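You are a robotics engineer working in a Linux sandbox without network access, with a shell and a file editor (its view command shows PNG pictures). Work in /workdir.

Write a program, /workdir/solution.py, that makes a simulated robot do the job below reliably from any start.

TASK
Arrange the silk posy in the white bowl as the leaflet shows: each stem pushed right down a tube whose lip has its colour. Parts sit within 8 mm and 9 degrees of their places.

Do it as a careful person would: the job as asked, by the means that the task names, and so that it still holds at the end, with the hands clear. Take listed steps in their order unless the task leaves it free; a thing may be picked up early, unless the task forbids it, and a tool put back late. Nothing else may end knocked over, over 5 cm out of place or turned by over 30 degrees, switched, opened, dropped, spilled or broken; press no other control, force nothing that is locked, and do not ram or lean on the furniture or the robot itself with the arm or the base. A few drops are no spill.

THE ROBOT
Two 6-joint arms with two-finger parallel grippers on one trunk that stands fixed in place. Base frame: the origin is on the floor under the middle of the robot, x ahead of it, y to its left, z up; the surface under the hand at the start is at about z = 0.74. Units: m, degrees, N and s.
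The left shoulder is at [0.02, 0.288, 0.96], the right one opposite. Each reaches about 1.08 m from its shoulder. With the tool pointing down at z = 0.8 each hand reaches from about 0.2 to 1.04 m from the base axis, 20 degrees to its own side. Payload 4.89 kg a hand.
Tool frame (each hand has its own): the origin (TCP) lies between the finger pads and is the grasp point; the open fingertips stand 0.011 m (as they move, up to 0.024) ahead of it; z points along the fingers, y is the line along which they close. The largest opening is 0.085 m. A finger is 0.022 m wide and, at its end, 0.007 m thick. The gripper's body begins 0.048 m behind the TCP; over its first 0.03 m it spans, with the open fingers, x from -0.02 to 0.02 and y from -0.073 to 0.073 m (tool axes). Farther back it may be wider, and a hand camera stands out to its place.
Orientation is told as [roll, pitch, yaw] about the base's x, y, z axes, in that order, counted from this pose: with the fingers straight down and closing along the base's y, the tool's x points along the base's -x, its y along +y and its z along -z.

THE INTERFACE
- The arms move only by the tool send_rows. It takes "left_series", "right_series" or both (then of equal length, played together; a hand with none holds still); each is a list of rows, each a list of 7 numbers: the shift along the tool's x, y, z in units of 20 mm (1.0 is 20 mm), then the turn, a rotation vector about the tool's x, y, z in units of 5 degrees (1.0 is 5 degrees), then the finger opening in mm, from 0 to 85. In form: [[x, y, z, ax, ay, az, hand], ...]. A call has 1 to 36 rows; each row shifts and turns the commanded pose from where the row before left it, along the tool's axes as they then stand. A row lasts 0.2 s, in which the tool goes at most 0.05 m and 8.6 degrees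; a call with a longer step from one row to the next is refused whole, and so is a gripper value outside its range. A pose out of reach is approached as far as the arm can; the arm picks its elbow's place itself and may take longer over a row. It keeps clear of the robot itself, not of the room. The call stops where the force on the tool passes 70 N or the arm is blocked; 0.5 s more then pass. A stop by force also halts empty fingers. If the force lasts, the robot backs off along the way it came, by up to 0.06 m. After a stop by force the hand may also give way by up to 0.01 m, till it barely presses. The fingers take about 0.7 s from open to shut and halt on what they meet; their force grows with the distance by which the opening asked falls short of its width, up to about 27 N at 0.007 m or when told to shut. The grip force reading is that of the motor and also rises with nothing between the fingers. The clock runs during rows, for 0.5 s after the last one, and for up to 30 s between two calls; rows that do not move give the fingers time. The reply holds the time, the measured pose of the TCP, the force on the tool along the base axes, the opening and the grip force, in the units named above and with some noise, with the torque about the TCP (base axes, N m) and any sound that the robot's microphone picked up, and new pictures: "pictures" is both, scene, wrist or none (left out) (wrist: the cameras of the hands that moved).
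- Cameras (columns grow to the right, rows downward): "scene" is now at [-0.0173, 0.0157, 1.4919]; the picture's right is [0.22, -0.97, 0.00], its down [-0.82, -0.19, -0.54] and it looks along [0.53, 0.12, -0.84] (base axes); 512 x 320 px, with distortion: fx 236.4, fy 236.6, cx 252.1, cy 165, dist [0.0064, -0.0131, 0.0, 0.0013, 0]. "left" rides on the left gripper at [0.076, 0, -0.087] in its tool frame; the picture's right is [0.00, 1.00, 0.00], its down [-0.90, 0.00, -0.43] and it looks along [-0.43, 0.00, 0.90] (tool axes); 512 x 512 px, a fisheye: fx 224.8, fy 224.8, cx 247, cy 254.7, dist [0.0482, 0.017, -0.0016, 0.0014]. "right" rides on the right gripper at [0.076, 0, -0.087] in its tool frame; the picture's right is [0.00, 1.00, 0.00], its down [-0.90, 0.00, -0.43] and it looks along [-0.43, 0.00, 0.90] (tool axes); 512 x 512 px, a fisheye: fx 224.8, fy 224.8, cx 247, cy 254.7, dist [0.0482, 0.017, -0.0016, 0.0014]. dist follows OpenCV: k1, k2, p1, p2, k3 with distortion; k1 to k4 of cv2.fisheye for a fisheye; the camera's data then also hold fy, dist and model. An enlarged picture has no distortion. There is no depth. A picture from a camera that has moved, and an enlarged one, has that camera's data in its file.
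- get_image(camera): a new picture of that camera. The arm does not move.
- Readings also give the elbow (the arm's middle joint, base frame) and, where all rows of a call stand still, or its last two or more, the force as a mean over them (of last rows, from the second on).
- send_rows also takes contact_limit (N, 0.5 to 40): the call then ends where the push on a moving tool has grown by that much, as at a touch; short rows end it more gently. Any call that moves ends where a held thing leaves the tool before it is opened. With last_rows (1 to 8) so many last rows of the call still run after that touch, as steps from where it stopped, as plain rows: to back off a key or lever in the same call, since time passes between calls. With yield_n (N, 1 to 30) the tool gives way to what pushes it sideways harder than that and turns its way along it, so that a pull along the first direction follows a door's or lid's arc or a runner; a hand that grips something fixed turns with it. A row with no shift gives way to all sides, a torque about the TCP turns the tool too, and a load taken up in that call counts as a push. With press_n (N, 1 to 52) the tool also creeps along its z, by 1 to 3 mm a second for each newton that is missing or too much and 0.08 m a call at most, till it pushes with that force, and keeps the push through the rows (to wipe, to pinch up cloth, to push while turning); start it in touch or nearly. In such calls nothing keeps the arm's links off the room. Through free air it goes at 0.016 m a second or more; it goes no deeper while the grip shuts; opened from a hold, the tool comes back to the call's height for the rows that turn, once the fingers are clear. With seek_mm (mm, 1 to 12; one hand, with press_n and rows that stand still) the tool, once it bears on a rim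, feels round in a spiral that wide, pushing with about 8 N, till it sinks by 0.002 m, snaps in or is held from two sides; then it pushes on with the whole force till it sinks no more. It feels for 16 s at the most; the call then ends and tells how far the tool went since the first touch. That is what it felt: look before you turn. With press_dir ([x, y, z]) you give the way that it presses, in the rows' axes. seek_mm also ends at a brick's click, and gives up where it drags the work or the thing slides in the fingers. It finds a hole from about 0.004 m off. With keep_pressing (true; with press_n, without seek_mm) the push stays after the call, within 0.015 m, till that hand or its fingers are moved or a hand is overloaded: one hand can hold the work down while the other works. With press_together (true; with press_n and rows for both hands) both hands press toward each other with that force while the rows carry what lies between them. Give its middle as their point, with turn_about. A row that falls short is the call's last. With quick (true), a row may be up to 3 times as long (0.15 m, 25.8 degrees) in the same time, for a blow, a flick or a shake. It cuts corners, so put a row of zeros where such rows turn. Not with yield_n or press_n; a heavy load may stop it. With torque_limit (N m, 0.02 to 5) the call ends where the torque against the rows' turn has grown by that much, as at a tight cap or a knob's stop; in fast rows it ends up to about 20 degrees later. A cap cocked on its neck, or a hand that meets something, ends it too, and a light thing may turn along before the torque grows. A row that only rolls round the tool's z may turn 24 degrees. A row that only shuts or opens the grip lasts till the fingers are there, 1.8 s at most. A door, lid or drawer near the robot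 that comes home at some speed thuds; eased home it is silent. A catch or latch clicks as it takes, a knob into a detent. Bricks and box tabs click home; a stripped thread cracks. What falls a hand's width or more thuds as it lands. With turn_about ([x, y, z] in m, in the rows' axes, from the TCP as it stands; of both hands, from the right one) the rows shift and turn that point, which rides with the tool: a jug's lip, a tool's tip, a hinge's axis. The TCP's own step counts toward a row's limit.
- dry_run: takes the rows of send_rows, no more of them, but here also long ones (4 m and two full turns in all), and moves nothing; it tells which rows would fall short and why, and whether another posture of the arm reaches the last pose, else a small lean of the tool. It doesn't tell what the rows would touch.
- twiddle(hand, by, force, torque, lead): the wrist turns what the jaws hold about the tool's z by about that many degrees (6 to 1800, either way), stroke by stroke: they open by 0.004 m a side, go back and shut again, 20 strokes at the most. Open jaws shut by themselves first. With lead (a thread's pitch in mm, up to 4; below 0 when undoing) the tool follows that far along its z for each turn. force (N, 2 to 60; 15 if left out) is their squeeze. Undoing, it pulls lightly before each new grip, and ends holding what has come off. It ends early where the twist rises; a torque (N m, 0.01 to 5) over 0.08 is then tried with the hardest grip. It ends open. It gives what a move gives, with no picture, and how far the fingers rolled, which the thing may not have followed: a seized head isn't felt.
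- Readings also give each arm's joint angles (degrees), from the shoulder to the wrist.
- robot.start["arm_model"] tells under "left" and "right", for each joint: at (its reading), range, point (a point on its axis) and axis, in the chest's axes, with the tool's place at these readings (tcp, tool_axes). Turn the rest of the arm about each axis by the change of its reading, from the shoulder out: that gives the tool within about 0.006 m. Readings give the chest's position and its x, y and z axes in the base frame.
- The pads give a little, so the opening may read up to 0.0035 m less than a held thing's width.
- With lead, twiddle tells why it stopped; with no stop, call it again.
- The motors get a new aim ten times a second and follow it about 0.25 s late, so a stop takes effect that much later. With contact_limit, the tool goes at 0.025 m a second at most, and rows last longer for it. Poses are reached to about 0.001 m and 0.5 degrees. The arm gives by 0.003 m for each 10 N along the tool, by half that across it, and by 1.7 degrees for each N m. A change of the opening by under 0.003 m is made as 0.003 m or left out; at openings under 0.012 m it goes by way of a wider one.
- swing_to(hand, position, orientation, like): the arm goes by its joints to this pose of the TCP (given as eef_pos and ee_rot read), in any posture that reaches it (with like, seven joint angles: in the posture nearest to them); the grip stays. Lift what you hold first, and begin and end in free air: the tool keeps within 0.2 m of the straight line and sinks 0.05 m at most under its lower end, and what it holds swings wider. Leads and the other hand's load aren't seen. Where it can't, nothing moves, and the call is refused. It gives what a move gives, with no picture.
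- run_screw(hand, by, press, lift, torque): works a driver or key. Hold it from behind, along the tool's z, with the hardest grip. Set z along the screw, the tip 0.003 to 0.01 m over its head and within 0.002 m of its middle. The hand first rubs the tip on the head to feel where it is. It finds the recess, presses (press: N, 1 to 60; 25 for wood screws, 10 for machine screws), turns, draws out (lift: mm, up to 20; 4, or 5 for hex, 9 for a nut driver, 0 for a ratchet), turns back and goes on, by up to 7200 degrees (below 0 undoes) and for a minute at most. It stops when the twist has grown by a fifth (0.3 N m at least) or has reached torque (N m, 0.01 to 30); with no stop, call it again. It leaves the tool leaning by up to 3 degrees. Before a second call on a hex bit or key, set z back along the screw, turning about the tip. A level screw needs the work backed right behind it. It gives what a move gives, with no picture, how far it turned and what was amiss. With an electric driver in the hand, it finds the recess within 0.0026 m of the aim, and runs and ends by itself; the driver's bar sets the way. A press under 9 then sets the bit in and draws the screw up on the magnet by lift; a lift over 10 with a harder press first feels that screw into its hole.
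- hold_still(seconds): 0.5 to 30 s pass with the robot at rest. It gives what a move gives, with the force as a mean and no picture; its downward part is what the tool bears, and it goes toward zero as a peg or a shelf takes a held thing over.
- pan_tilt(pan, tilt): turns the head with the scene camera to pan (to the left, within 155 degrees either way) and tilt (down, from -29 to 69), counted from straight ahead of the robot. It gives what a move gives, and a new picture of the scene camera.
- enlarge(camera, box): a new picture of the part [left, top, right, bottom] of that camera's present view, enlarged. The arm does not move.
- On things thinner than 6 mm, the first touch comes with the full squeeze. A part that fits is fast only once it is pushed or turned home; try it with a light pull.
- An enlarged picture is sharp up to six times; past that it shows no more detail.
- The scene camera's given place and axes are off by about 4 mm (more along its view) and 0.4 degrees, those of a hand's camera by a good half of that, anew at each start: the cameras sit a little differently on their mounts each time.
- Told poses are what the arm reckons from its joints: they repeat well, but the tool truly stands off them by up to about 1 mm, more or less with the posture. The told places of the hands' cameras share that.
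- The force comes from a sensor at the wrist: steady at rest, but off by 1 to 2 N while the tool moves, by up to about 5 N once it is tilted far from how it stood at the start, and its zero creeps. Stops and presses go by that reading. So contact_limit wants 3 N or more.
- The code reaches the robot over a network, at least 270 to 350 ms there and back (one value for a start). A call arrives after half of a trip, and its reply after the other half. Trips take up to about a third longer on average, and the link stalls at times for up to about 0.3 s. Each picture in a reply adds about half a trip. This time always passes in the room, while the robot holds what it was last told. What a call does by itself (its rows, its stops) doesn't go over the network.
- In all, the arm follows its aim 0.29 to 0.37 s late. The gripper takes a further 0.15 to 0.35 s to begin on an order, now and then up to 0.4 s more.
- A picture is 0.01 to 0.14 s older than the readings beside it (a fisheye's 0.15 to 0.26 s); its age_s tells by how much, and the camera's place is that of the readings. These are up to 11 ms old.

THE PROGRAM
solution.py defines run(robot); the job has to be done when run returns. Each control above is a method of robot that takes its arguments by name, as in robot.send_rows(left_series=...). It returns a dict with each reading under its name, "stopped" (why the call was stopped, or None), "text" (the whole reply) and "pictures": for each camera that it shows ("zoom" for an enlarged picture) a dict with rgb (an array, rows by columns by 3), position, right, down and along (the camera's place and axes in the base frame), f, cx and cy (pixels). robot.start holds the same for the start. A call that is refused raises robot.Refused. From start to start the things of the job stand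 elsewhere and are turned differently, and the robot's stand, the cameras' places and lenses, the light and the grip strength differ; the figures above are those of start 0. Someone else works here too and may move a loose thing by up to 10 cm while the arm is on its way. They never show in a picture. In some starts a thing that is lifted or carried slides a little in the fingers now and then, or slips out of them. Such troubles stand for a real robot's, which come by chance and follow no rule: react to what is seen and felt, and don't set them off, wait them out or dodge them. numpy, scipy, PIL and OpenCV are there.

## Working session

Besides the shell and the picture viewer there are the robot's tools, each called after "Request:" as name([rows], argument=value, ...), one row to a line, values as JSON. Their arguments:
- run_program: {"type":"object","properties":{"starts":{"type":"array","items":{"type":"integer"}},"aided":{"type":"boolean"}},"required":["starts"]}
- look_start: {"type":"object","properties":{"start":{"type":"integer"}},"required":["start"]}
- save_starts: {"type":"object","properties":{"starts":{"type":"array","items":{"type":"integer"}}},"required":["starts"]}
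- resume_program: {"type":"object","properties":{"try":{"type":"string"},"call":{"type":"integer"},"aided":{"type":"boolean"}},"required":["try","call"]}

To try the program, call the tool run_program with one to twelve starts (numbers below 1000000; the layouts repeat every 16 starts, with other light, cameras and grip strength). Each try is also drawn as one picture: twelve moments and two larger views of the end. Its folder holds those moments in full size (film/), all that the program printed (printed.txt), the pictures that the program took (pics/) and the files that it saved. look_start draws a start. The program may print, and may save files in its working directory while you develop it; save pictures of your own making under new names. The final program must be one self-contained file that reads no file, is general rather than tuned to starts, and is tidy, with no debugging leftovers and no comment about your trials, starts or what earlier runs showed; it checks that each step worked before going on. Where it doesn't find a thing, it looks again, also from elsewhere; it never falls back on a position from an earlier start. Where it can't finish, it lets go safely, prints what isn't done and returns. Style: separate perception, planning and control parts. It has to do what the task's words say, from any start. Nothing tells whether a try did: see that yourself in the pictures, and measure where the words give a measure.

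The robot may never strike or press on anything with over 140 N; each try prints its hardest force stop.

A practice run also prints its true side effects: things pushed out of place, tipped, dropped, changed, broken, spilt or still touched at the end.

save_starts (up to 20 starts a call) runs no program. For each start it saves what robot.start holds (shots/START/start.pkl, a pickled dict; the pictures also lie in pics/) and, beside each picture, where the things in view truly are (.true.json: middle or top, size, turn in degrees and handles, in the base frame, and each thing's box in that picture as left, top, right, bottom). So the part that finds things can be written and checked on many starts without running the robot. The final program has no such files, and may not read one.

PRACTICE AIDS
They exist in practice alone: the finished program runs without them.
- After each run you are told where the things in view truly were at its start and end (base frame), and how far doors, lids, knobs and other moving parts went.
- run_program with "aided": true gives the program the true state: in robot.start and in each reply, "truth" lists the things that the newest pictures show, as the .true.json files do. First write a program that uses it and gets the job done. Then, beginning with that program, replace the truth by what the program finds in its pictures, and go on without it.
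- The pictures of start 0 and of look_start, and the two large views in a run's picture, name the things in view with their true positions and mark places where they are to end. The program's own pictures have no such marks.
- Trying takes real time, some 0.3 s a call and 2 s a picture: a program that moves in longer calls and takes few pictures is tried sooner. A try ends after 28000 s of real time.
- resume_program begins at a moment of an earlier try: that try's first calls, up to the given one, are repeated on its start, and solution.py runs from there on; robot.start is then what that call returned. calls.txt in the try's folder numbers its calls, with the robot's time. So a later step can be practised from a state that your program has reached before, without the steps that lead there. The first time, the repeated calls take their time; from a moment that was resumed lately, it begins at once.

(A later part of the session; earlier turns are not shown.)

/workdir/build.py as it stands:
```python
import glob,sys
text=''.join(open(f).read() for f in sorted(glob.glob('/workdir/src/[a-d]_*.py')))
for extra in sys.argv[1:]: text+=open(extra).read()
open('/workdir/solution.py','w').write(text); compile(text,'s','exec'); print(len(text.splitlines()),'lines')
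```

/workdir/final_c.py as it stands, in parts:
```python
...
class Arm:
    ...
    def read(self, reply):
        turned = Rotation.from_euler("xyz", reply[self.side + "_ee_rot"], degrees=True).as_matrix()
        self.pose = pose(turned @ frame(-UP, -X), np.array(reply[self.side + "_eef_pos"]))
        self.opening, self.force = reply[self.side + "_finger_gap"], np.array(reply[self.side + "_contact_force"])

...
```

```bash
cd /workdir && wc -l src/*.py && cat src/a_common.py src/b_vision.py | head -700
```

```text
  248 src/a_common.py
  529 src/b_vision.py
  666 src/c_planning.py
  526 src/d_control.py
 1969 total
"""Arranges the silk posy in the white bowl, in the order of the leaflet.

Perception finds the bowl, the blocks, the leaflet and the stems in pictures of
the two hand cameras. Planning chooses grips, a hand-over and paths that keep
clear of all these. Control moves the arms and checks every step.

Lengths are in metres and angles in degrees, in the robot's base frame.
"""
from contextlib import contextmanager, suppress
from dataclasses import dataclass, field, replace
from functools import cache
from itertools import cycle, islice, product

import cv2
import numpy as np
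from scipy import ndimage
from scipy.optimize import least_squares
from scipy.spatial.transform import Rotation

# =============================================================================
# Geometry, and the shapes of the things
# =============================================================================

X, Y, UP = np.eye(3)
TABLE = 0.74
RANDOM = np.random.default_rng(0)


def length(v):
    return np.linalg.norm(v, axis=-1)


def dot(a, b):
    return np.sum(a * b, axis=-1)


def unit(v):
    v = np.asarray(v, float)
    return v / np.maximum(length(v), 1e-9)[..., None]


def heading(degrees):
    """The level unit vector at that bearing."""
    a = np.radians(degrees)
    return np.stack([np.cos(a), np.sin(a), np.zeros_like(a)], -1)


def turn(axis, degrees):
    return Rotation.from_rotvec(unit(axis) * np.radians(degrees)).as_matrix()


def frame(z, x):
    """The rotation with the given z axis whose x axis is nearest to x."""
    z = unit(z)
    y = unit(np.cross(z, x))
    return np.stack(np.broadcast_arrays(np.cross(y, z), y, z), -1)


def angle_between(a, b):
    return np.degrees(np.arccos(np.clip(dot(unit(a), unit(b)), -1, 1)))


def grid(*ranges):
    """All combinations of the given values, along the last axis."""
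    return np.stack(np.meshgrid(*ranges, indexing="ij"), -1)


def pose(axes, place):
    """A pose is a 4 by 4 matrix. Most functions here also take whole stacks of them."""
    result = np.zeros(np.broadcast_shapes(np.shape(axes)[:-2], np.shape(place)[:-1]) + (4, 4))
    result[..., :3, :3], result[..., :3, 3], result[..., 3, 3] = axes, place, 1
    return result


def carried(poses, points):
    """Points that are given in the poses' own axes, in the base frame."""
    return points @ np.swapaxes(poses[..., :3, :3], -1, -2) + poses[..., None, :3, 3]


def within(poses, points):
    """Points of the base frame, in the poses' own axes."""
    return (points - poses[..., None, :3, 3]) @ poses[..., :3, :3]


def shifted(poses, shift):
    return pose(poses[..., :3, :3], poses[..., :3, 3] + shift)


def backed(poses, distance):
    """The tool's poses drawn back along its fingers."""
    return shifted(poses, -distance * poses[..., :3, 2])


def tilt(poses):
    return angle_between(poses[..., :3, 2], -UP)


def box_distance(points, low, high):
    outside = np.maximum(low - points, points - high)
    return length(np.maximum(outside, 0)) + np.minimum(outside.max(-1), 0)


def hand_boxes(gap):
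    """The lowest and highest corners of boxes round the hand's parts, in the tool's axes."""
    h = gap * 500
    finger = np.array([[[-11, h, 18.5], [11, h + 7, 24.5]],
                       [[-11, h, -12.5], [11, h + 11.5, 18.5]],
                       [[-15, h - 1, -31], [15, h + 30, -11.5]]])
    body = [[[-22, -h - 45, -48], [22, h + 45, -31]],
            [[-24, -73, -95], [24, 73, -48]],
            [[-42, -42, -135], [42, 42, -90]],
            [[30, -20, -125], [100, 20, -75]],
            [[-61, -21, -126], [-28, 21, -75]]]
    return np.concatenate([finger, np.sort(finger * [1, -1, 1], 1), body]) / 1000


@dataclass(frozen=True)
class Kind:
    """A kind of stem. Places along it count from the tip of its stick."""
    name: str
    count: int
    length: float
    bare: float      # length of the bare stick
    head: float      # place of the middle of the head
    width: float     # of the head
    colour: str      # of the head
    lip: str         # colour of the lips of its tubes
    ring: tuple      # those lips in the bowl: radius, height, outward lean, bearing
    slant: float     # between the stem and the fingers that put it in


LEAF = Kind("leaf sprig", 4, 0.122, 0.063, 0.095, 0.036, "green", "lime", (0.062, 0.8118, 36, 0), 64)
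LAVENDER = Kind("lavender stem", 4, 0.119, 0.068, 0.095, 0.015, "purple", "purple", (0.0714, 0.8117, 36, 45), 38)
CREAM = Kind("cream rose", 4, 0.125, 0.083, 0.111, 0.040, "cream", "cream", (0.0447, 0.8154, 24, 45), 28)
PINK = Kind("pink rose", 4, 0.145, 0.103, 0.131, 0.040, "pink", "pink", (0.026, 0.8169, 15.5, 0), 20)
RED = Kind("red rose", 1, 0.162, 0.118, 0.147, 0.044, "red", "red", (0.0, 0.8179, 0, 0), 12)
KINDS = (LEAF, LAVENDER, CREAM, PINK, RED)  # in the order of the leaflet
TUBES = [(kind, 90 * i) for kind in KINDS for i in range(kind.count)]

STICK_RADIUS = 0.0023
TUBE_DEPTH = 0.030
LIP_RADIUS, LIP_HEIGHT = 0.0076, 0.0045
BOWL_RADIUS, BOWL_RIM = 0.081, 0.791
BLOCK_HALF, BLOCK_TOP, HOLE_BOTTOM = 0.091, 0.7745, 0.748
LEAFLET_WIDTH, LEAFLET_TOP = 0.427, 1.005
LEAFLET_FACE = unit([-0.866, 0, 0.5])  # the normal of its slanted front, in its own axes


@dataclass(eq=False)
class Stem:
    kind: Kind
    tip: np.ndarray
    axis: np.ndarray  # from the tip to the head
    score: float = 1.0

    def at(self, place):
        return self.tip + np.multiply.outer(place, self.axis)

    @property
    def head(self):
        return self.at(self.kind.head)

    @property
    def ends(self):
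        return self.at(np.array([0, self.kind.length]))

    @property
    def is_upright(self):
        return self.axis[2] > 0.9

    def moved(self, by):
        """The stem after the motion that a pose stands for."""
        return replace(self, tip=carried(by, self.tip[None])[0], axis=by[:3, :3] @ self.axis)

    def spheres(self):
        """Centres and radii of spheres that fill the stem's shape."""
        kind = self.kind
        if kind is LEAF:
            head = [(0.070, 0.007), (0.082, 0.014), (0.095, 0.018), (0.106, 0.017)]
        elif kind is LAVENDER:
            head = [(place, 0.0078) for place in np.linspace(0.077, 0.112, 6)]
        else:
            head = [(kind.bare + 0.004, 0.004), (kind.bare + 0.011, 0.008), (kind.head - 0.002, kind.width / 2)]
        places, radii = np.array([(place, STICK_RADIUS) for place in np.arange(0.002, kind.bare, 0.004)] + head).T
        return self.at(places), radii


def spheres_of(stems):
    parts = [stem.spheres() for stem in stems] + [(np.zeros((0, 3)), np.zeros(0))]
    return tuple(np.concatenate(part) for part in zip(*parts))


@dataclass
class Placed:
    """Where a thing stands on the table, and how it is turned."""
    x: float
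    y: float
    yaw: float

    @property
    def centre(self):
        return np.array([self.x, self.y, TABLE])

    def local(self, points):
        return (points - self.centre) @ turn(UP, self.yaw)


class Bowl(Placed):
    def tube(self, index):
        """The middle of the top of a tube's lip, and the tube's upward axis."""
        kind, step = TUBES[index]
        radius, height, lean, bearing = kind.ring
        out, lean = heading(self.yaw + bearing + step), np.radians(lean)
        return self.centre + out * radius + UP * (height - TABLE), out * np.sin(lean) + UP * np.cos(lean)

    def lips(self):
        return np.array([top - axis * LIP_HEIGHT / 2 for top, axis in map(self.tube, range(len(TUBES)))])

    def seated(self, index):
        """The stem as it stands when it is right down that tube."""
        lip, axis = self.tube(index)
        return Stem(TUBES[index][0], lip - axis * TUBE_DEPTH, axis)


@dataclass
class Scene:
    """All that is known about the table."""
    bowl: Bowl = None
    leaflet: Placed = None  # the middle of its lower front edge
    blocks: list = field(default_factory=list)
    loose: list = field(default_factory=list)  # stems that are not yet in the bowl
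    filled: set = field(default_factory=set)   # tubes that hold their stem
    table: np.ndarray = None                   # the cells of the table top
    clutter: np.ndarray = None                 # places where other things stand on it
    given_up: set = field(default_factory=set)  # kinds whose tubes cannot all be filled

    def posy(self, tubes=()):
        """The stems in the bowl, once those tubes are filled as well."""
        return [self.bowl.seated(index) for index in sorted(self.filled.union(tubes))]

    def is_at_block(self, point, margin):
        return any(np.abs(block.local(point)[:2]).max() < BLOCK_HALF + margin for block in self.blocks)

    def free_tubes(self, kind):
        return [index for index, tube in enumerate(TUBES) if tube[0] is kind and index not in self.filled]

    def next_kind(self):
        return next((kind for kind in KINDS if self.free_tubes(kind) and kind not in self.given_up), None)


# =============================================================================
# Perception
# =============================================================================

WOOD = np.array([0.28, -0.32])  # log red/green and log blue/green of the table in white light


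def ramp(x, zero, one):
    return np.clip((x - zero) / (one - zero), 0, 1)


@dataclass
class Camera:
    """What has been learnt about one hand camera: its colour cast and its mounting error."""
    cast: np.ndarray = field(default_factory=lambda: np.zeros(2))
    shift: np.ndarray = field(default_factory=lambda: np.zeros(3))
    twist: np.ndarray = field(default_factory=lambda: np.zeros(3))


class View:
    """An enlarged picture, as maps that tell how well each pixel fits each colour."""

    def __init__(self, picture, camera):
        self.camera = camera
        self.told_place = np.array(picture["position"], float)
        self.told_axes = np.array([picture[k] for k in ("right", "down", "along")], float).T
        self.focal, self.middle = picture["f"], np.array([picture["cx"], picture["cy"]])
        self.remount()
        smooth = cv2.GaussianBlur(picture["rgb"].astype(np.float32), (0, 0), 0.8)
        red, light, blue = cv2.split(np.log(smooth + 4))
        a, b = red - light - float(camera.cast[0]), blue - light - float(camera.cast[1])
        unclipped = ramp(smooth.max(-1), 245, 225)
        crimson = ramp(a - 1.2 * b, 0.65, 0.95) * ramp(a, 0.6, 0.9) * ramp(b, -0.35, -0.15)
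        self.maps = dict(
            light=light, warm=a, cold=b, front=np.full_like(light, 2.0),
            green=ramp(-a - 0.35 * b, 0.04, 0.4) * unclipped,
            lime=ramp(-a, 0.2, 0.38),
            purple=ramp(np.minimum(b - 0.2, b - 0.8 * a), 0, 0.2),
            pink=ramp(a, 0.3, 0.42) * ramp(b, -0.03, 0.12) * ramp(b - 0.6 * a, 0.05, -0.05) * (1 - crimson),
            red=crimson,
            cream=ramp(a, 0.17, 0.12) * np.maximum(
                ramp(a, -0.03, 0.01) * ramp(b, -0.04, -0.08) * ramp(b, -0.36, -0.26), 1 - unclipped),
            white=ramp(np.hypot(a, b), 0.18, 0.09) * ramp(light - float(np.median(light)), -0.3, 0.1),
            wood=ramp(a, 0.12, 0.18) * ramp(a, 0.55, 0.45) * ramp(b, -0.08, -0.16))
        green = self.maps["green"]
        greenest_nearby = cv2.dilate(cv2.blur(green, (3, 3)), np.ones((17, 17)))
        self.maps["stick"] = np.minimum(green / np.maximum(greenest_nearby, 0.4), 1)
        self.maps["near a stick"] = cv2.GaussianBlur(cv2.dilate(green, np.ones((5, 5))), (0, 0), 1.5)

    def remount(self):
        self.place = self.told_place + self.told_axes @ self.camera.shift
        self.axes = self.told_axes @ Rotation.from_rotvec(self.camera.twist).as_matrix()

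    def project(self, points):
        local = (points - self.place) @ self.axes
        return local[..., :2] * (self.focal / np.maximum(local[..., 2:], 1e-3)) + self.middle

    def shows(self, points, border=0):
        return np.all(np.abs(self.project(points) - 255.5) < 255.5 - border, -1)

    def sample(self, colour, points):
        """The map's value where the points appear; NaN outside the picture."""
        pixels = self.project(points).astype(np.float32).reshape(-1, 2)
        count = len(pixels)
        pixels = np.resize(pixels, (count // 512 + 1, 512, 2))
        values = cv2.remap(self.maps[colour], pixels, None, cv2.INTER_LINEAR, borderValue=np.nan)
        return values.ravel()[:count].reshape(points.shape[:-1])

    def depth(self, points):
        return (points - self.place) @ self.axes[:, 2]

    def cover(self, corners, depth):
        """Notes that what lies deeper than that is hidden inside the outline of those corners."""
        mask = np.zeros((512, 512), np.uint8)
        cv2.fillConvexPoly(mask, cv2.convexHull(np.round(self.project(corners)).astype(np.int32)), 1)
        np.minimum(self.maps["front"], depth, out=self.maps["front"], where=mask > 0)

    def cover_with_hand(self, tool, gap):
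        for box in hand_boxes(gap):
            corners = carried(tool, grid(*box.T).reshape(-1, 3))
            if self.depth(corners).min() > 0.02:
                self.cover(corners, self.depth(corners).min())

    def cover_with_heads(self, stems):
        around = heading(np.arange(0, 360, 30)) @ self.axes.T
        for centre, radius in zip(*spheres_of(stems)):
            if radius > 0.005 and self.depth(centre) > 0.04 and self.shows(centre, -60):
                self.cover(centre + around * (radius + 0.002), self.depth(centre) + 0.02)

    def is_covered(self, points):
        return self.sample("front", points) < self.depth(points)

    def level_with(self, points, height):
        """Where the lines of sight to the points cross that height."""
        rays = points - self.place
        return self.place + rays * ((height - self.place[2]) / np.minimum(rays[..., 2:], -1e-6))


def pooled(values, default=0.0):
    """The mean over the views that have a value."""
    values = np.asarray(values)
    seen = np.isfinite(values).sum(0)
    return np.where(seen > 0, np.nansum(values, 0) / np.maximum(seen, 1), default)


def evidence(views, colour, points, default=0.0):
    return pooled([view.sample(colour, points) for view in views], default)


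def colour_cast(pictures):
    """The colour cast of the camera that took these pictures, from the wood of the table."""
    views = [View(picture, Camera()) for picture in pictures]
    table = grid(np.arange(0.36, 0.72, 0.005), np.arange(-0.38, 0.68, 0.005), [TABLE])
    return np.array([np.nanmedian([view.sample(tint, table) for view in views]) for tint in ("warm", "cold")]) - WOOD


def maximise(score, start, spread, rounds=10, samples=150):
    """Cross-entropy search: the best parameters near the start, and their score."""
    mean, cover = np.array(start, float), np.diag(np.square(spread))
    for _ in range(rounds):
        trials = RANDOM.multivariate_normal(mean, cover, samples, method="cholesky")
        best = trials[np.argsort(-score(trials))[:samples // 8]]
        cover = 0.25 * cover + 0.75 * (best - mean).T @ (best - mean) / len(best)
< truncated lines 379-402 >
...ge(0, 360, 60))
                                  for i, (k, _) in enumerate(TUBES) if k is kind]) for kind in KINDS}

    def score(poses):
        return sum(evidence(views, lip, placed_points(poses, ring)).mean(1) for lip, ring in rings.items())

    near = np.arange(-0.009, 0.01, 0.003)
    poses = grid(x + near, y + near, np.arange(-45, 45, 3)).reshape(-1, 3)
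    return Bowl(*maximise(score, poses[score(poses).argmax()], [0.002, 0.002, 2], 5, 80)[0])


def sight_lips(view, bowl):
    """For each lip that shows clearly: its tube, and the ray to its middle in the camera's axes."""
    shifts = grid(*[np.arange(-0.005, 0.0051, 0.0005)] * 2).reshape(-1, 2)
    around = heading(np.arange(0, 360, 22.5))[:, :2]
    sightings = []
    for index, (kind, _) in enumerate(TUBES):
        top, axis = bowl.tube(index)
        middle = top - axis * LIP_HEIGHT / 2
        if not view.shows(middle, 15) or view.is_covered(middle):
            continue
        plane = frame(middle - view.place, view.axes[:, 0])[:, :2].T
        outward = around @ plane
        rise = (outward @ axis)[:, None]
        outline = middle + LIP_RADIUS * unit(outward - rise * axis) + np.sign(rise) * axis * LIP_HEIGHT / 2
        outline = outline + (shifts @ plane)[:, None]
        fit = np.nan_to_num(view.sample(kind.lip, outline - 0.001 * outward)
                            - view.sample(kind.lip, outline + 0.001 * outward)).mean(1)
        if fit.max() > 0.4:
            weight = np.maximum(fit - 0.75 * fit.max(), 0)
            seen = middle + weight @ shifts @ plane / weight.sum()
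            sightings.append((view, index, unit((seen - view.place) @ view.axes)))
    return sightings


def lip_misses(sightings, bowl):
    """By how many millimetres each ray misses its lip."""
    middles = bowl.lips()
    local = np.array([(middles[index] - view.place) @ view.axes for view, index, _ in sightings])
    return 1000 * np.cross(local, np.array([ray for _, _, ray in sightings]))


def refine_bowl(views, bowl):
    """The bowl fitted to the lips near where they are expected, or None if they are not there."""
    expected = np.array([bowl.x, bowl.y, bowl.yaw])

    def misses(values):
        return np.append(lip_misses(sightings, Bowl(*values)), 0.2 * (values - expected) * [1000, 1000, 1])

    for _ in range(2):
        sightings = [s for view in views for s in sight_lips(view, bowl)]
        if len(sightings) < 2:
            return None
        bowl = Bowl(*least_squares(misses, expected, x_scale=[0.001, 0.001, 1], loss="soft_l1", f_scale=0.3).x)
    agree = length(lip_misses(sightings, bowl)) < 1.2
    return bowl if agree.sum() >= 2 and agree.mean() >= 0.5 else None


def calibrate(views, cameras, bowl):
    """Finds the mounting errors of the cameras together with the bowl's place, which it returns."""
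    likely = np.repeat([0.003, np.radians(0.3)], 3)

    def misses(values):
        for camera, error in zip(cameras, values[3:].reshape(-1, 6) * likely):
            camera.shift, camera.twist = error[:3], error[3:]
        for view in views:
            view.remount()
        return np.concatenate([lip_misses(sightings, Bowl(*values[:3])).ravel(), 0.5 * values[3:]])

    values = np.concatenate([[bowl.x, bowl.y, bowl.yaw], np.zeros(6 * len(cameras))])
    for _ in range(3):
        sightings = [s for view in views for s in sight_lips(view, Bowl(*values[:3]))]
        if len(sightings) < len(TUBES):
            return None
        values = least_squares(misses, values, x_scale="jac", loss="soft_l1", f_scale=0.7).x
        misses(values)
    return Bowl(*values[:3])


# ----- the blocks and the leaflet --------------------------------------------

CELL = 0.004
CELLS = grid(np.arange(0.16, 0.96, CELL), np.arange(-0.56, 0.84, CELL), [TABLE])[:, :, 0]


def search_rectangles(image, half, count):
    """The poses of the rectangles of that size that stand out most brightly in an image over CELLS."""
    reach = np.arange(-60, 61) * CELL
    yaws, fits = np.arange(-45, 45, 3), []
    for yaw in yaws:
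        edge = np.max(np.abs(grid(reach, reach) @ turn(UP, yaw)[:2, :2]) - half, -1)
        inside, outside = np.abs(edge + 0.007) < 0.005, np.abs(edge - 0.007) < 0.005
        fits.append(cv2.filter2D(image, -1, inside / inside.sum() - outside / outside.sum()))
    fits, poses = np.array(fits), []
    for _ in range(count):
        k, i, j = np.unravel_index(fits.argmax(), fits.shape)
        poses.append(np.array([*CELLS[i, j, :2], yaws[k]]))
        fits[:, length(CELLS - CELLS[i, j]) < 2 * min(half)] = -np.inf
    return poses


def edge_fit(views, colour, poses, inside, outside):
    """For each pose, the share of an outline across which the colour's map steps down."""
    inside, outside = placed_points(poses, inside), placed_points(poses, outside)
    steps = [np.clip((view.sample(colour, inside) - view.sample(colour, outside)) / 0.3, -0.3, 1) for view in views]
    return pooled(steps).mean(1)


def block_fit(views, poses):
    side = grid([1.0], np.linspace(-0.9, 0.9, 12), [0.0]).reshape(-1, 3)
    square = np.vstack([side @ turn(UP, a) for a in (0, 90, 180, 270)])
    return edge_fit(views, "light", poses, *[square * (BLOCK_HALF + d) + UP * BLOCK_TOP for d in (-0.002, 0.002)])


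def find_blocks(views):
    cells = CELLS + UP * (BLOCK_TOP - TABLE)
    image = evidence(views, "light", cells, 4.0)
    wood = ndimage.uniform_filter(evidence(views, "wood", cells), 45)
    blocks = []
    for pose in search_rectangles(image, (BLOCK_HALF, BLOCK_HALF), 8):
        pose, fit = maximise(lambda poses: block_fit(views, poses), pose, [0.003, 0.003, 2], 8, 80)
        if fit > 0.65 and wood[cell_of(pose)] > 0.4:
            blocks.append(Placed(*pose))
    return blocks


def cell_of(points):
    index = np.round((points[..., :2] - CELLS[0, 0, :2]) / CELL).astype(int)
    return tuple(np.moveaxis(np.clip(index, 0, np.array(CELLS.shape[:2]) - 1), -1, 0))


def find_leaflet(views):
    slope = np.cross(Y, LEAFLET_FACE)

    def outline(inset):
        half = LEAFLET_WIDTH / 2 - inset
        foot = [slope * inset + Y * half * t for t in np.linspace(-0.98, 0.98, 20)]
        sides = [slope * t + Y * half * side for side in (-1, 1) for t in np.linspace(0.01, 0.08, 6)]
        return np.array(foot + sides) + UP * TABLE

    paper = evidence(views, "white", CELLS) * (CELLS[..., 0] > 0.5)
    pose = search_rectangles(paper, (0.06, LEAFLET_WIDTH / 2), 1)[0]
    pose[:2] -= 0.06 * heading(pose[2])[:2]
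    for inset, spread in ((0.012, [0.02, 0.02, 4]), (0.004, [0.005, 0.008, 1])):
        inside, outside = outline(inset), outline(-inset)
        pose, fit = maximise(lambda poses: edge_fit(views, "white", poses, inside, outside), pose, spread)
    return Placed(*pose) if fit > 0.5 else None


# ----- the stems -------------------------------------------------------------

def hidden(view, points, scene):
    """Whether something hides the points or, for points on the table, the bowl or the leaflet is behind them."""
    result = view.is_covered(points)
    if scene is None:
        return result
    result |= length((view.level_with(points, BOWL_RIM) - scene.bowl.centre)[..., :2]) < BOWL_RADIUS + 0.002
    if scene.leaflet:
        eye = scene.leaflet.local(view.place)
        rays = scene.leaflet.local(points) - eye
        hit = eye - rays * (eye @ LEAFLET_FACE / np.minimum(rays @ LEAFLET_FACE, -1e-6))[..., None]
        result |= (np.abs(hit[..., 1]) < LEAFLET_WIDTH / 2 + 0.003) & (hit[..., 2] > -0.002)
    low = points[..., 2] < BLOCK_TOP
    at_top = view.level_with(points[low], BLOCK_TOP)
    for block in scene.blocks:
        result[low] |= np.abs(block.local(at_top)[:, :2]).max(-1) < BLOCK_HALF
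    return result


class Template:
    """Probes in and round a stem's image: each has a place on the stem and offsets across and along
    that image. The stick and its tip ought to be green, the head of its own colour, and the probes
    just outside of them not."""
    WEIGHTS = np.array([0.5, -0.45, 0.12, -0.12, 0.38, -0.2])
    STICK_FIRST = WEIGHTS * [1, 1, 1, 1, 0.25, 0.25]
    UNSEEN = np.array([0.3, 0.3, 0.7, 0.1, 0.3, 0.3])
    HEAD = 4  # the group of the probes on the head

    def __init__(self, kind):
        def row(places, across=(0.0,)):
            return grid(places, across, [0.0]).reshape(-1, 3)

        def ring(radius, bearings):
            return np.column_stack([np.full(len(bearings), kind.head), radius * heading(bearings)[:, [1, 0]]])

        stick, end = np.linspace(0.004, kind.bare, 12), np.array([0.001, 0.0025, 0.005])
        groups = [row(stick, [-0.0015, 0.0015]), row(stick, [-0.0035, 0.0035]), row(end), row(-end)]
        if kind is LEAF:
            groups += [row(np.linspace(0.078, 0.108, 5), [-0.007, 0, 0.007]), ring(0.031, np.arange(-120, 121, 30))]
        elif kind is LAVENDER:
            groups += [row(np.linspace(0.073, 0.116, 6), [-0.003, 0.003]),
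                       np.vstack([row([0.085, 0.105], [-0.011, 0.011]),
                                  grid([0.073], [-0.002, 0.002], [-0.008]).reshape(-1, 3),
                                  grid([0.116], [-0.002, 0.002], [0.008]).reshape(-1, 3)])]
        else:
            groups += [ring(0.011, np.arange(0, 360, 40)), ring(kind.width / 2 + 0.003, np.arange(0, 360, 30))]
        self.kind, self.probes = kind, np.vstack(groups)
        self.member = np.repeat(np.eye(len(groups)), [len(group) for group in groups], 0)
        self.on_stick = self.member[:, :self.HEAD].any(1)

    def points(self, view, tips, axes):
        sight = unit(tips + axes * self.kind.length / 2 - view.place)
        across = unit(np.cross(axes, sight))
        return tips[:, None] + self.probes @ np.stack([axes, across, np.cross(sight, across)], 1)

    def usable(self, view, stem, scene):
        """The probes that neither the scene nor the stem's own head hides."""
        points = self.points(view, stem.tip[None], stem.axis[None])[0]
        beside_head = length(np.cross(stem.head - view.place, unit(points - view.place))) > 0.5 * self.kind.width
        return (beside_head | ~self.on_stick) & ~hidden(view, points, scene)

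    def fit(self, views, usable, tips, axes):
        """For each stem, the mean evidence in each group of probes."""
        doubt = 0.15 * self.member.sum(0)
        total, count, split = np.tile(doubt * self.UNSEEN, (len(tips), 1)), doubt, self.on_stick.sum()
        for view, mask in zip(views, usable):
            points = self.points(view, tips, axes)
            values = np.hstack([view.sample("stick", points[:, :split]),
                                view.sample(self.kind.colour, points[:, split:])])
            seen = np.isfinite(values) & mask
            total, count = total + np.where(seen, values, 0) @ self.member, count + seen @ self.member
        return total / count


TEMPLATES = {kind: Template(kind) for kind in KINDS}


def refine_stem(views, stem, scene=None, spread=0.003, rounds=10, weights=Template.WEIGHTS):
    """The stem moved to where it fits the views best. Its tip is not below the table; where that juts
    out over the edge, its head rests on the table."""
    template = TEMPLATES[stem.kind]
    views = [view for view in views if view.shows(stem.at(np.array([0, 0.5, 1]) * stem.kind.length)).any()]
    usable = [template.usable(view, stem, scene) for view in views]
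    in_hole = scene and stem.is_upright and scene.is_at_block(stem.at(0.035), -0.008)
    heights, head_height = (-np.inf, np.inf), np.inf
    if in_hole:
        heights = (HOLE_BOTTOM, HOLE_BOTTOM)
    elif scene and scene.table[cell_of(stem.tip)]:
        heights = (TABLE, TABLE) if stem.is_upright else (TABLE + STICK_RADIUS, np.inf)
    elif scene and stem.head[2] < BLOCK_TOP:
        head_height = TABLE + stem.kind.width / 2
    sideways = frame(stem.axis, np.roll(stem.axis, 1) + [0.1, 0.2, -0.3]).T

    def poses(shifts):
        tips = stem.tip + shifts[:, :3] @ sideways
        tips[:, 2] = np.clip(tips[:, 2], *heights)
        heads = tips + UP if in_hole else stem.head + shifts[:, [3, 4, 2]] @ sideways
        heads[:, 2] = np.minimum(heads[:, 2], head_height)
        return tips, unit(heads - tips)

    def fits(shifts):
        return template.fit(views, usable, *poses(shifts))

    best = maximise(lambda shifts: fits(shifts) @ weights, np.zeros(5), np.full(5, spread), rounds, 120)[0][None]
    tips, axes = poses(best)
    return Stem(stem.kind, tips[0], axes[0], float(fits(best)[0] @ Template.WEIGHTS))


def measure_stem(views, stem, scene):
    """A loose stem as it lies near where it is expected, or None."""
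    tries = [refine_stem(views, stem, scene, spread) for spread in (0.003, 0.006, 0.012)]
    if max(each.score for each in tries) < 0.62:
        others = [other for other in scene.loose if other is not stem] + scene.posy()
        nearby = find_stems(views, scene, length(CELLS - stem.head * [1, 1, 0] - TABLE * UP) < 0.08, [stem.kind])
        tries += [each for each in nearby if not is_ghost(views, each, others)]
    best = max(tries, key=lambda each: each.score - 2 * length(each.head - stem.head))
    best = refine_stem(views, best, scene, 0.0015, 10, Template.STICK_FIRST)
    return best if best.score > 0.38 else None


def shows_tip(view, stem):
    """Whether a stick ends about where the stem's tip appears."""
    inside, beyond = view.sample("stick", stem.at(np.outer([1, -1], [0.007, 0.01, 0.013, 0.016])))
    return pooled(inside) - pooled(beyond) > 0.3


def measure_held(views, stem):
    """A stem in a hand as it is near where it is expected, or None."""
    spreads = (0.002, 0.005, 0.012, 0.012, 0.02)
    tries = [refine_stem(views, stem, None, spread, 12, Template.STICK_FIRST) for spread in spreads]
    tries = [refine_stem(views, each, None, 0.0015, 12, Template.STICK_FIRST) for each in tries]
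    tries = [each for each in tries if each.score > 0.4 and all(shows_tip(view, each) for view in views)]
    return max(tries, key=lambda each: each.score - 2 * length(each.head - stem.head), default=None)


def is_seated(views, stem):
    """Whether the views show the head of such a stem in that place."""
    template = TEMPLATES[stem.kind]
    usable = [template.usable(view, stem, None) for view in views]
    return template.fit(views, usable, stem.tip[None], stem.axis[None])[0, Template.HEAD] > 0.5


def find_table(views):
    """The cells of the table top."""
    wood = evidence(views, "wood", CELLS) > 0.5
    rows, columns = (ndimage.binary_fill_holes(wood.mean(axis) > 0.6 * wood.mean(axis).max()) for axis in (1, 0))
    return np.outer(rows, columns)


def find_clutter(views, scene):
    """Places at the back of the table where something bigger than a flower stands."""
    behind = ndimage.binary_erosion(scene.table.any(0), iterations=5) & (CELLS[..., 0] > scene.bowl.x + 0.16)
    if scene.leaflet:
        behind &= np.abs(scene.leaflet.local(CELLS)[..., 1]) > LEAFLET_WIDTH / 2 + 0.06
```

```bash
cd /workdir && export OMP_NUM_THREADS=1 && nproc && (timeout 550 python3 fuzz.py 100 101 102 > f1.txt 2>&1 & timeout 550 python3 fuzz.py 103 104 105 > f2.txt 2>&1; wait; tail -n 20 f1.txt f2.txt)
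```

```text
1
==> f1.txt <==
100 OK 17 t 1474 cpu 70 | 2 !slip [0.53 0.64 0.76].
101 OK 17 t 1587 cpu 177 | 0 down left leaf sprig [ 0.77 -0.18  0.76] | 3 down right leaf sprig [ 0.7  -0.3   0.76] | 15 !slip [0.62 0.32 0.76].
102 OK 17 t 1587 cpu 111 | 0 down right pink rose [ 0.35 -0.27  0.76] | 3 hard right leaf sprig [ 0.39 -0.04  0.84] 6.6 | 11 down left cream rose [0.77 0.4  0.77] | 13 !slip [0.61 0.24 0.76].

==> f2.txt <==
103 OK 17 t 1547 cpu 66 | 2 down right leaf sprig [ 0.35 -0.3   0.76] | 3 down right cream rose [ 0.74 -0.21  0.76]
104 OK 17 t 1598 cpu 78 | 0 down left leaf sprig [ 0.42 -0.34  0.76] | 0 down right lavender stem [ 0.77 -0.24  0.76] | 0 PUSH right leaf sprig [ 0.52 -0.03  0.76] 10.8 | 0 down left leaf sprig [ 0.58 -0.34  0.76]
105 OK 17 t 1700 cpu 77 | 1 down left leaf sprig [ 0.48 -0.27  0.76] | 4 down right red rose [ 0.74 -0.21  0.76] | 6 !slip [ 0.43 -0.01  0.75]. | 8 !slip [ 0.63 -0.25  0.76]. | 11 down left cream rose [0.42 0.3  0.77]
```

```bash
cd /workdir && cat src/d_control.py
```

```text
# =============================================================================
# Control
# =============================================================================

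PATIENCE = 8                                 # after so many setbacks in a row, a kind of stem is given up
AIMS = (0, 0.002, -0.002, 0, 0.003, -0.003)  # how far beside a tube's middle a stem is aimed, miss by miss
MOST_ROWS = 36                               # in one call
IMAGE_CIRCLE = 266                           # a fisheye's picture can be enlarged up to this radius, in pixels


class Trouble(Exception):
    """A step has not gone as planned."""


def rows_along(poses):
    """The shifts and turns from pose to pose, in the units of the robot's rows."""
    steps = np.linalg.inv(poses[:-1]) @ poses[1:]
    return np.hstack([steps[:, :3, 3] / 0.02, Rotation.from_matrix(steps[:, :3, :3]).as_rotvec(degrees=True) / 5])


class Arm:
    """One arm with its hand and its camera."""

    def __init__(self, robot, side):
        self.robot, self.side, self.camera = robot, side, Camera()
        self.kinematics = Kinematics(robot.start["arm_model"][side], np.array(robot.start["chest position"]))
        self.lens = {key: robot.start["pictures"][side][key] for key in ("f", "cx", "cy")}
        self.rest = pose(frame(-UP, -X), [0.42, 0.62 if side == "left" else -0.5, 1.08])
        self.mate = None    # the other arm
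        self.asked = WIDE   # the opening that the fingers are told
        self.held = None    # the stem in the hand, in the tool's axes
        self.noted = None   # the opening at which that was measured
        self.setbacks = 0   # how often it has had to lay a stem down again, since the last one went in
        self.read(robot.start)

    def read(self, reply):
        turned = Rotation.from_euler("xyz", reply[self.side + "_ee_rot"], degrees=True).as_matrix()
        self.pose = pose(turned @ frame(-UP, -X), np.array(reply[self.side + "_eef_pos"]))
        self.opening, self.force = reply[self.side + "_finger_gap"], np.array(reply[self.side + "_contact_force"])

    @property
    def gap(self):
        return round(self.asked or self.opening, 3)

    @property
    def load(self):
        """The held stem in the base frame."""
        return self.held.moved(self.pose)

    @property
    def knows_hold(self):
        """Whether the hold is as it was measured. The fingers move a little when a stem slides in them."""
        return self.noted is not None and abs(self.opening - self.noted) < 0.00015

    def distance_to(self, goal):
        return length(goal[:3, 3] - self.pose[:3, 3])

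    def series(self, rows):
        return {self.side + "_series": [[*map(float, row), 1000.0 * self.asked] for row in rows]}

    def send(self, rows, **options):
        """Plays the rows, and tells whether they were stopped."""
        for start in range(0, len(rows), MOST_ROWS):
            try:
                reply = self.robot.send_rows(**self.series(rows[start:start + MOST_ROWS]), **options)
            except self.robot.Refused as refusal:
                raise Trouble(f"a move of the {self.side} hand was refused: {refusal}") from refusal
            self.read(reply)
            if reply["stopped"]:
                return True
        return False

    def can_go(self, way):
        """Asks the robot whether the arm gets along that way without meeting a limit or the robot itself."""
        poses = self.kinematics.along([self.pose] + way)
        rows = rows_along(poses[np.linspace(0, len(poses) - 1, min(len(poses), MOST_ROWS + 1)).astype(int)])
        try:
            return "would fall short" not in self.robot.dry_run(**self.series(rows))["text"]
        except self.robot.Refused:
            return False

    def follow(self, poses, **options):
        stopped = self.send([*rows_along(poses), np.zeros(6)], **options)
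        if self.held and stopped:
            self.send(np.zeros((2, 6)))
        if self.held and self.opening < 0.002:
            name, self.held = self.held.kind.name, None
            raise Trouble(f"the {name} has slipped out of the {self.side} hand")
        return stopped

    def move(self, goal, stride=0.04):
        """Goes straight to the goal through free air."""
        for _ in range(2):
            if self.follow(self.kinematics.between(self.pose, goal, stride)):
                break
            if self.distance_to(goal) < 0.004:
                return
        self.kinematics.failures.append(goal)
        raise Trouble(f"the {self.side} hand has not reached its goal")

    def touches(self, goal, stride=0.004, force=5):
        """Goes straight towards the goal, and tells whether something has stopped it."""
        return self.follow(self.kinematics.between(self.pose, goal, stride), contact_limit=force)

    def settle(self):
        """Waits till both arms are at rest, and reads them."""
        reply = self.robot.hold_still(seconds=0.5)
        self.read(reply)
        self.mate.read(reply)

    def weigh(self):
        """The downward force on the hand at rest."""
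        self.settle()
        return -self.force[2]

    def set_fingers(self, gap):
        self.asked, self.noted = min(gap, WIDE), None
        self.send(np.zeros((3, 6)))

    def let_go(self, gap):
        self.held = None
        self.set_fingers(gap)

    def picture(self, points):
        """An enlarged picture of the part of the camera's view that holds the points."""
        rays = unit(within(self.pose, points) - CAMERA_PLACE) @ CAMERA_AXES
        centre = np.array([self.lens["cx"], self.lens["cy"]])
        pixels = centre + unit(rays[:, :2]) * np.arccos(rays[:, 2:]) * self.lens["f"]
        half = np.clip(np.ptp(pixels, axis=0).max() / 2 + 8, 60, 130)
        offset = np.clip((pixels.min(0) + pixels.max(0)) / 2, half + 1, 511 - half) - centre
        shrink = min(1, IMAGE_CIRCLE / length(np.abs(offset) + half))
        box = [int(edge) for corner in (offset - half, offset + half) for edge in centre + shrink * corner]
        return self.robot.enlarge(camera=self.side, box=box)["pictures"]["zoom"]


def around(points, margin):
    """The points together with a margin to all sides."""
    return (np.atleast_2d(points)[:, None] + margin * np.vstack([np.eye(3), -np.eye(3)])).reshape(-1, 3)


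class Florist:
    """Does the job, stem by stem."""

    def __init__(self, robot):
        self.arms = left, right = Arm(robot, "left"), Arm(robot, "right")
        left.mate, right.mate = right, left
        self.scene, self.calibrated = Scene(), False
        self.standpoints = cycle([(0, 0, 0), (-0.03, 0.06, 20), (0.02, -0.06, -20)])

    # ----- getting about -----

    def obstacles(self, arm, but=None):
        stems = self.scene.posy() + [stem for stem in self.scene.loose if stem is not but]
        stems += [arm.mate.load] if arm.mate.held else []
        return Obstacles(self.scene, stems, body_of(arm.mate, arm.mate.pose))

    def travel(self, arm, goal, gap=None):
        """Goes to the goal round all that is known. From a tight spot an empty hand first draws back."""
        obstacles = self.obstacles(arm)
        if not arm.held and obstacles.room_for_hand(arm.pose, gap or arm.gap) < 0.003:
            arm.touches(backed(arm.pose, APPROACH), 0.01)
        arm.asked = gap or arm.asked
        way = next(filter(arm.can_go, plan_ways(arm, goal, obstacles)), None)
        if way is None:
            raise Trouble(f"there is no free way for the {arm.side} hand")
        for corner in way:
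            arm.move(corner)

    def park(self, arm):
        if arm.distance_to(arm.rest) > 0.01:
            self.travel(arm, arm.rest)

    # ----- looking -----

    def look(self, arm, points):
        view = View(arm.picture(points), arm.camera)
        for each in self.arms:
            view.cover_with_hand(each.pose, each.opening)
        view.cover_with_heads(self.scene.posy())
        return view

    def look_from(self, arm, viewpoints, points):
        """Views of the points from those of the viewpoints that the arm gets to."""
        views = []
        for viewpoint in viewpoints:
            with suppress(Trouble):
                self.travel(arm, viewpoint, WIDE)
                views.append(self.look(arm, points))
        return views

    def look_closely(self, arm, stem):
        self.park(arm.mate)
        return self.look_from(arm, plan_looks(arm, stem, self.obstacles(arm, but=stem)), around(stem.ends, 0.035))

    def survey(self):
        """Views of the whole table from above, each time from somewhat different places."""
        views, (ahead, aside, yaw) = [], next(self.standpoints)
        for arm, rows in zip(self.arms, ((0.62, 0.44, 0.26), (-0.28, -0.1, 0.08))):
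            self.park(arm.mate)
            pictures = []
            for x, y in [(0.42, y) for y in rows] + [(0.62, y) for y in rows[::-1]]:
                below, forward = np.array([x + ahead, y + aside, TABLE]), heading(yaw)
                self.travel(arm, pose(frame(-UP, -forward), below + forward * CAMERA_PLACE[0] + 0.32 * UP), WIDE)
                pictures.append(arm.picture(below + np.outer([-0.19, 0.22], forward)))
            if not arm.camera.cast.any():
                arm.camera.cast = colour_cast(pictures)
            views += [View(picture, arm.camera) for picture in pictures]
        return views

    def calibrate(self):
        """Learns how the cameras sit on the hands, from the lips of the empty bowl."""
        views, middle = [], self.scene.bowl.centre + 0.07 * UP
        for arm, side in zip(self.arms[::-1], (-1, 1)):
            self.park(arm.mate)
            for yaw, pitch, distance in ((0, 0, 0.26), (-100 * side, 0, 0.19), (70 * side, 0, 0.19), (0, -20, 0.19)):
                axes = turn(UP, yaw) @ turn(Y, pitch) @ frame(-UP, -X)
                goal = pose(axes, middle - axes @ (distance * unit([-0.2, 0, 1]) + CAMERA_PLACE))
                if arm.kinematics.slack(goal) > 0 and self.obstacles(arm).room_for_arm(arm, goal, WIDE) > 0.015:
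                    views += self.look_from(arm, [goal], around(middle, 0.085))
        bowl = calibrate(views, [arm.camera for arm in self.arms], self.scene.bowl)
        if bowl is None:
            raise Trouble("the lips in the bowl do not show")
        self.scene.bowl, self.calibrated = bowl, True

    def take_stock(self):
        """Finds everything on the table anew."""
        scene, views = self.scene, self.survey()
        rough = search_bowl(views)
        if scene.bowl:
            rough.yaw += 90 * round((scene.bowl.yaw - rough.yaw) / 90)
        scene.bowl, scene.leaflet = rough, find_leaflet(views)
        if not self.calibrated:
            self.calibrate()
        for view in views:
            view.remount()
            view.cover_with_heads(scene.posy())
        scene.bowl = refine_bowl(views, scene.bowl) or scene.bowl
        scene.table, scene.leaflet, scene.blocks = find_table(views), find_leaflet(views), find_blocks(views)
        scene.clutter = find_clutter(views, scene)
        found = find_stems(views, scene, ndimage.binary_dilation(scene.table, iterations=12))
        scene.loose = [stem for kind in KINDS
                       for stem in [s for s in found if s.kind is kind][:len(scene.free_tubes(kind))]]

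    def inspect(self, arm, stem):
        """Measures a loose stem and its neighbours from close by."""
        views = self.look_closely(arm, stem)
        for each in self.scene.loose:
            if each is stem or sum(view.shows(each.at(np.array([0, each.kind.head]))).all() for view in views) >= 2:
                seen = measure_stem(views, each, self.scene) if len(views) >= 2 else None
                if seen:
                    each.tip, each.axis = seen.tip, seen.axis
                elif each is stem:
                    raise Trouble(f"the {stem.kind.name} is no longer where it was")

    def measure_hold(self, holder):
        """Measures with both cameras how the stem sits in the holder's hand, if it shows in this pose."""
        holder.settle()
        stem = holder.load
        views = [self.look(arm, around(stem.at(np.array([0, stem.kind.head])), 0.02)) for arm in self.arms]
        if seen := measure_held(views, stem):
            holder.held, holder.noted = seen.moved(np.linalg.inv(holder.pose)), holder.opening
        else:
            holder.noted = None
            holder.kinematics.failures.append(holder.pose)

    def review(self, arm, tubes, views):
        """Takes those tubes off the filled ones whose stems show neither in the views nor on a closer look."""
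        for tube in sorted(tubes):
            stem = self.scene.bowl.seated(tube)
            if not is_seated(views, stem) and not is_seated(self.look_closely(arm, stem), stem):
                self.scene.filled.remove(tube)
        if not self.scene.filled >= tubes:
            raise Trouble("a stem does not stand in its tube")

    def review_posy(self):
        arm = min(self.arms, key=lambda arm: length(self.scene.bowl.centre - arm.kinematics.base))
        self.park(arm.mate)
        views = self.look_from(arm, plan_round(arm, self.scene), around(self.scene.bowl.centre + 0.14 * UP, 0.13))
        self.scene.bowl = refine_bowl(views, self.scene.bowl) or self.scene.bowl
        self.review(arm, set(self.scene.filled), views)

    # ----- handling a stem -----

    def choose_grip(self):
        """The next grip, planned on a close look at its stem."""
        scene, setter, inspected = self.scene, plan_setter(self.arms, self.scene), []
        while grip := plan_job(self.arms, scene, setter):
            if grip.stem in inspected:
                return grip
            with self.attempt(grip):
                self.inspect(grip.arm, grip.stem)
            inspected.append(grip.stem)
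            neighbours = [stem for stem in scene.loose if stem is not grip.stem]
            closer = plan_grip(grip.arm, grip.stem, scene, neighbours, setter)
            if cost_of(closer) < min(grip.cost + 2, AWKWARD):
                return closer
        raise Trouble(f"no {scene.next_kind().name} is to be had")

    @contextmanager
    def attempt(self, grip):
        """Keeps a grip in mind if it leads to trouble, so that another one is preferred next time."""
        try:
            yield
        except Trouble:
            grip.arm.kinematics.failures.append(grip.pose)
            raise

    def reach(self, grip):
        """Brings the hand near to a grip, from where it comes straight on."""
        self.travel(grip.arm, backed(grip.pose, APPROACH), grip.gap)
        grip.arm.move(backed(grip.pose, 0.045))

    def grip(self, grip):
        """Comes on and closes the hand on a stem. False, with the hand drawn back, if it has not got it."""
        arm = grip.arm
        if not arm.touches(grip.pose) or arm.distance_to(grip.pose) < 0.003:
            held = grip.stem.moved(np.linalg.inv(arm.pose))
            arm.set_fingers(0)
            if (0.45 if is_by_head(held) else 0.8) * width_held(held) < arm.opening < width_held(held) + 0.004:
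                arm.held = held
                return True
            arm.set_fingers(max(grip.gap, arm.opening + 0.006))
        arm.move(backed(grip.pose, APPROACH), 0.015)
        return False

    def pick(self, grip):
        """Takes a loose stem up. One that sticks, and would take its block along, is put back."""
        arm, name = grip.arm, grip.stem.kind.name
        self.reach(grip)
        tare = arm.weigh()
        if not self.grip(grip):
            raise Trouble(f"the {arm.side} hand has not got the {name}")
        if arm.touches(shifted(grip.pose, grip.away * 0.03), force=12) or arm.weigh() > tare + 2.5:
            arm.touches(grip.pose, force=12)
            arm.let_go(grip.gap)
            arm.move(backed(arm.pose, APPROACH), 0.015)
            raise Trouble(f"the {name} does not come free")
        self.scene.loose.remove(grip.stem)
        arm.move(shifted(grip.pose, grip.away * LIFT), 0.025)

    def push(self, grip):
        """Pushes a stem along the table, till it lies more freely."""
        arm, stem = grip.arm, grip.stem
        self.reach(grip)
        if arrived := not arm.touches(grip.pose):
            arm.touches(shifted(grip.pose, grip.away * PUSH), force=4)
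            stem.tip = stem.tip + grip.away * max(arm.distance_to(grip.pose) - 0.007, 0)
        arm.move(backed(arm.pose, APPROACH), 0.015)
        if not arrived:
            raise Trouble(f"the {arm.side} hand has not got to the {stem.kind.name}")

    def show(self, holder):
        """Brings the hands together and measures the hold."""
        self.park(holder.mate)
        meeting = plan_meeting(holder, self.scene)
        if meeting is None:
            raise Trouble("there is no room for the hands to meet")
        self.travel(holder, meeting[0])
        self.travel(holder.mate, meeting[1], WIDE)
        self.measure_hold(holder)

    def hand_over(self, giver):
        """Has the other hand take the stem by its head, and returns the arm that holds it then."""
        grip = plan_take(giver, self.scene)
        if grip is None:
            return giver
        self.reach(grip)
        if not self.grip(grip):
            return giver
        giver.let_go(0.022)
        giver.move(backed(giver.pose, 0.09), 0.02)
        giver.set_fingers(WIDE)
        self.measure_hold(grip.arm)
        return grip.arm

    def insert(self, arm, aside):
        """Pushes the held stem right down a tube, aiming that far beside its middle, and lets go.
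        False if it is still in the hand."""
        scene = self.scene
        self.park(arm.mate)
        plan = plan_insertion(arm, scene)
        if plan is None:
            raise Trouble(f"the {arm.side} hand cannot bring the {arm.held.kind.name} to a tube")
        tube, roll = plan

        def at_depth(depth):
            seated = scene.bowl.seated(tube)
            home = tool_poses(arm.held, seated, np.array([roll]))[0]
            return shifted(home, seated.axis * (TUBE_DEPTH - depth) + aside * unit(np.cross(home[:3, 1], seated.axis)))

        above = shifted(at_depth(-HOVER), 0.04 * UP)
        self.travel(arm, above)
        arm.settle()
        if not arm.knows_hold:
            return False
        view = self.look(arm, around(scene.bowl.centre + 0.07 * UP, 0.07))
        view.cover_with_heads([arm.load])
        bowl = refine_bowl([view], scene.bowl)
        if bowl is None:
            raise Trouble("the bowl is no longer where it was")
        scene.bowl = bowl
        if arm.touches(at_depth(-HOVER), 0.005) or not self.push_home(arm, at_depth(0), bowl.seated(tube)):
            arm.move(at_depth(-HOVER), 0.004)
            arm.move(above, 0.015)
            return False
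        arm.let_go(arm.opening + RELEASE)
        scene.filled.add(tube)
        arm.setbacks = arm.mate.setbacks = 0
        arm.move(backed(arm.pose, APPROACH), 0.01)
        self.review(arm, {tube}, [self.look(arm, around(bowl.seated(tube).ends, 0.03))])
        return True

    def push_home(self, arm, aim, seated):
        """Pushes the stem into its tube, in line with that pose, and tells whether it has met the bottom.
        A stick that is held firmly draws the hand into line where it touches, and is pushed on from there."""
        def short_by(tool):
            return (arm.held.moved(tool).tip - seated.tip) @ seated.axis

        def in_line(short):
            return shifted(aim, seated.axis * (short - short_by(aim)))

        arm.move(in_line(TUBE_DEPTH + 0.005), 0.003)
        short = np.inf
        while arm.knows_hold and (arm.touches(in_line(0.006), 0.002, 7) or arm.touches(in_line(-0.007), 0.001, 5)):
            aim, before, short = arm.pose, short, short_by(arm.pose)
            if short < 0.004:
                return short > -0.0035 and (arm.knows_hold or not is_by_head(arm.held))
            if is_by_head(arm.held) or short > before - 0.002:
                break
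        return False

    def lower(self, arm, goal):
        """Lowers the held stem towards the goal till it touches, and lets go."""
        arm.touches(goal, force=4)
        self.scene.loose.append(arm.load)
        arm.let_go(arm.opening + RELEASE)
        arm.move(backed(arm.pose, APPROACH), 0.015)

    def put_down(self, arm):
        """Lays the held stem on a free place of the table. If it was meant to go in, that place and
        that hold are not to be chosen again."""
        self.park(arm.mate)
        goal = plan_put_down(arm, self.scene)
        if goal is None:
            raise Trouble(f"there is no free place for the {arm.held.kind.name}")
        if arm.held.kind is self.scene.next_kind():
            arm.kinematics.failures.append(goal)
        self.travel(arm, shifted(goal, UP * APPROACH))
        self.lower(arm, goal)

    def place_next(self):
        """Puts one more stem into the bowl, or else lays one down where it is easier to take."""
        grip = self.choose_grip()
        arm, kind = grip.arm, grip.stem.kind
        with self.attempt(grip):
            self.park(arm.mate)
            if grip.pushes:
                return self.push(grip)
            self.pick(grip)
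            misses = 0
            for _ in AIMS:
                if kind is not self.scene.next_kind() or not is_of_use(arm.held):
                    return self.put_down(arm)
                self.show(arm)
                if arm.knows_hold and kind is not LEAF and not is_ready(arm.held):
                    arm = self.hand_over(arm)
                if arm.knows_hold and is_ready(arm.held):
                    if self.insert(arm, AIMS[misses]):
                        return None
                    misses += arm.knows_hold
            raise Trouble(f"the {kind.name} does not go into its tube")

    # ----- the whole job -----

    def free_hands(self):
        for arm in self.arms:
            if arm.held:
                arm.setbacks += 1
                self.put_down(arm)

    def arrange(self):
        """Fills the tubes, as far as it can, and checks the posy. True if that check has come to its end."""
        scene, in_doubt, setbacks, most = self.scene, True, 0, 0
        while True:
            try:
                if in_doubt:
                    self.free_hands()
                    self.take_stock()
                    in_doubt = False
                if scene.next_kind() is None:
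                    self.review_posy()
                    return True
                self.place_next()
            except Trouble as trouble:
                print(f"Looking again: {trouble}.")
                in_doubt = True
            setbacks = 0 if len(scene.filled) > most else setbacks + (1 if in_doubt else 0.5)
            most = max(most, len(scene.filled))
            if setbacks >= PATIENCE:
                if scene.next_kind() is None or not self.calibrated:
                    return False
                scene.given_up.add(scene.next_kind())
                setbacks = 0

    def withdraw(self):
        """Lets go of what is still held, if need be on the spot, and takes the hands away from the table."""
        with suppress(Trouble):
            self.free_hands()
        for arm in self.arms:
            try:
                if arm.held:
                    self.lower(arm, shifted(arm.pose, UP * (TABLE + FINGERTIP - arm.pose[2, 3])))
                self.park(arm)
            except Trouble as trouble:
                print(f"While withdrawing: {trouble}.")


def run(robot):
    florist = Florist(robot)
    checked = florist.arrange()
    florist.withdraw()
    missing = [f"{len(tubes)} x {kind.name}" for kind in KINDS if (tubes := florist.scene.free_tubes(kind))]
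    missing += [] if checked else ["the last check of the posy"]
    print(f"Not done: {', '.join(missing)}." if missing else "The posy is arranged.")
```

```bash
cd /workdir && python3 build.py && cp solution.py final_d.py && rm -rf src_v11 && cp -r src src_v11 && python3 -c "import ast;ast.parse(open('solution.py').read())" && diff final_c.py solution.py; grep -n "truth\|open(\|pickle" solution.py
```

```text
1969 lines
625c625,626
<     """The stem moved to where it fits the views best."""
---
>     """The stem moved to where it fits the views best. Its tip is not below the table; where that juts
>     out over the edge, its head rests on the table."""
629c630,631
<     heights, in_hole = (-np.inf, np.inf), scene and stem.is_upright and scene.is_at_block(stem.at(0.035), -0.008)
---
>     in_hole = scene and stem.is_upright and scene.is_at_block(stem.at(0.035), -0.008)
>     heights, head_height = (-np.inf, np.inf), np.inf
633a636,637
>     elif scene and stem.head[2] < BLOCK_TOP:
>         head_height = TABLE + stem.kind.width / 2
639a644
>         heads[:, 2] = np.minimum(heads[:, 2], head_height)
788a794
> NEAR_TIP = 0.023                             # fingers that hold a stick nearer to its tip hide that
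1106,1107c1112,1113
<     """Whether a stem can be put in as it is held, or at least be handed over."""
<     return is_ready(held) or (held.kind is not LEAF and held.axis[2] < 0.5)
---
>     """Whether a stem can be put in as it is held, or at least be measured and handed over."""
>     return is_ready(held) or (held.kind is not LEAF and held.axis[2] < 0.5 and place_held(held) > NEAR_TIP)
1137c1143,1144
<                 handy = ((place - kind.head + 0.06) / 0.025) ** 2 + 0.4 * (slant < 0) + 2.5 * in_the_way
---
>                 handy = (((place - kind.head + 0.06) / 0.025) ** 2 + 0.4 * (slant < 0) + 2.5 * in_the_way
>                          + (place < NEAR_TIP))
```

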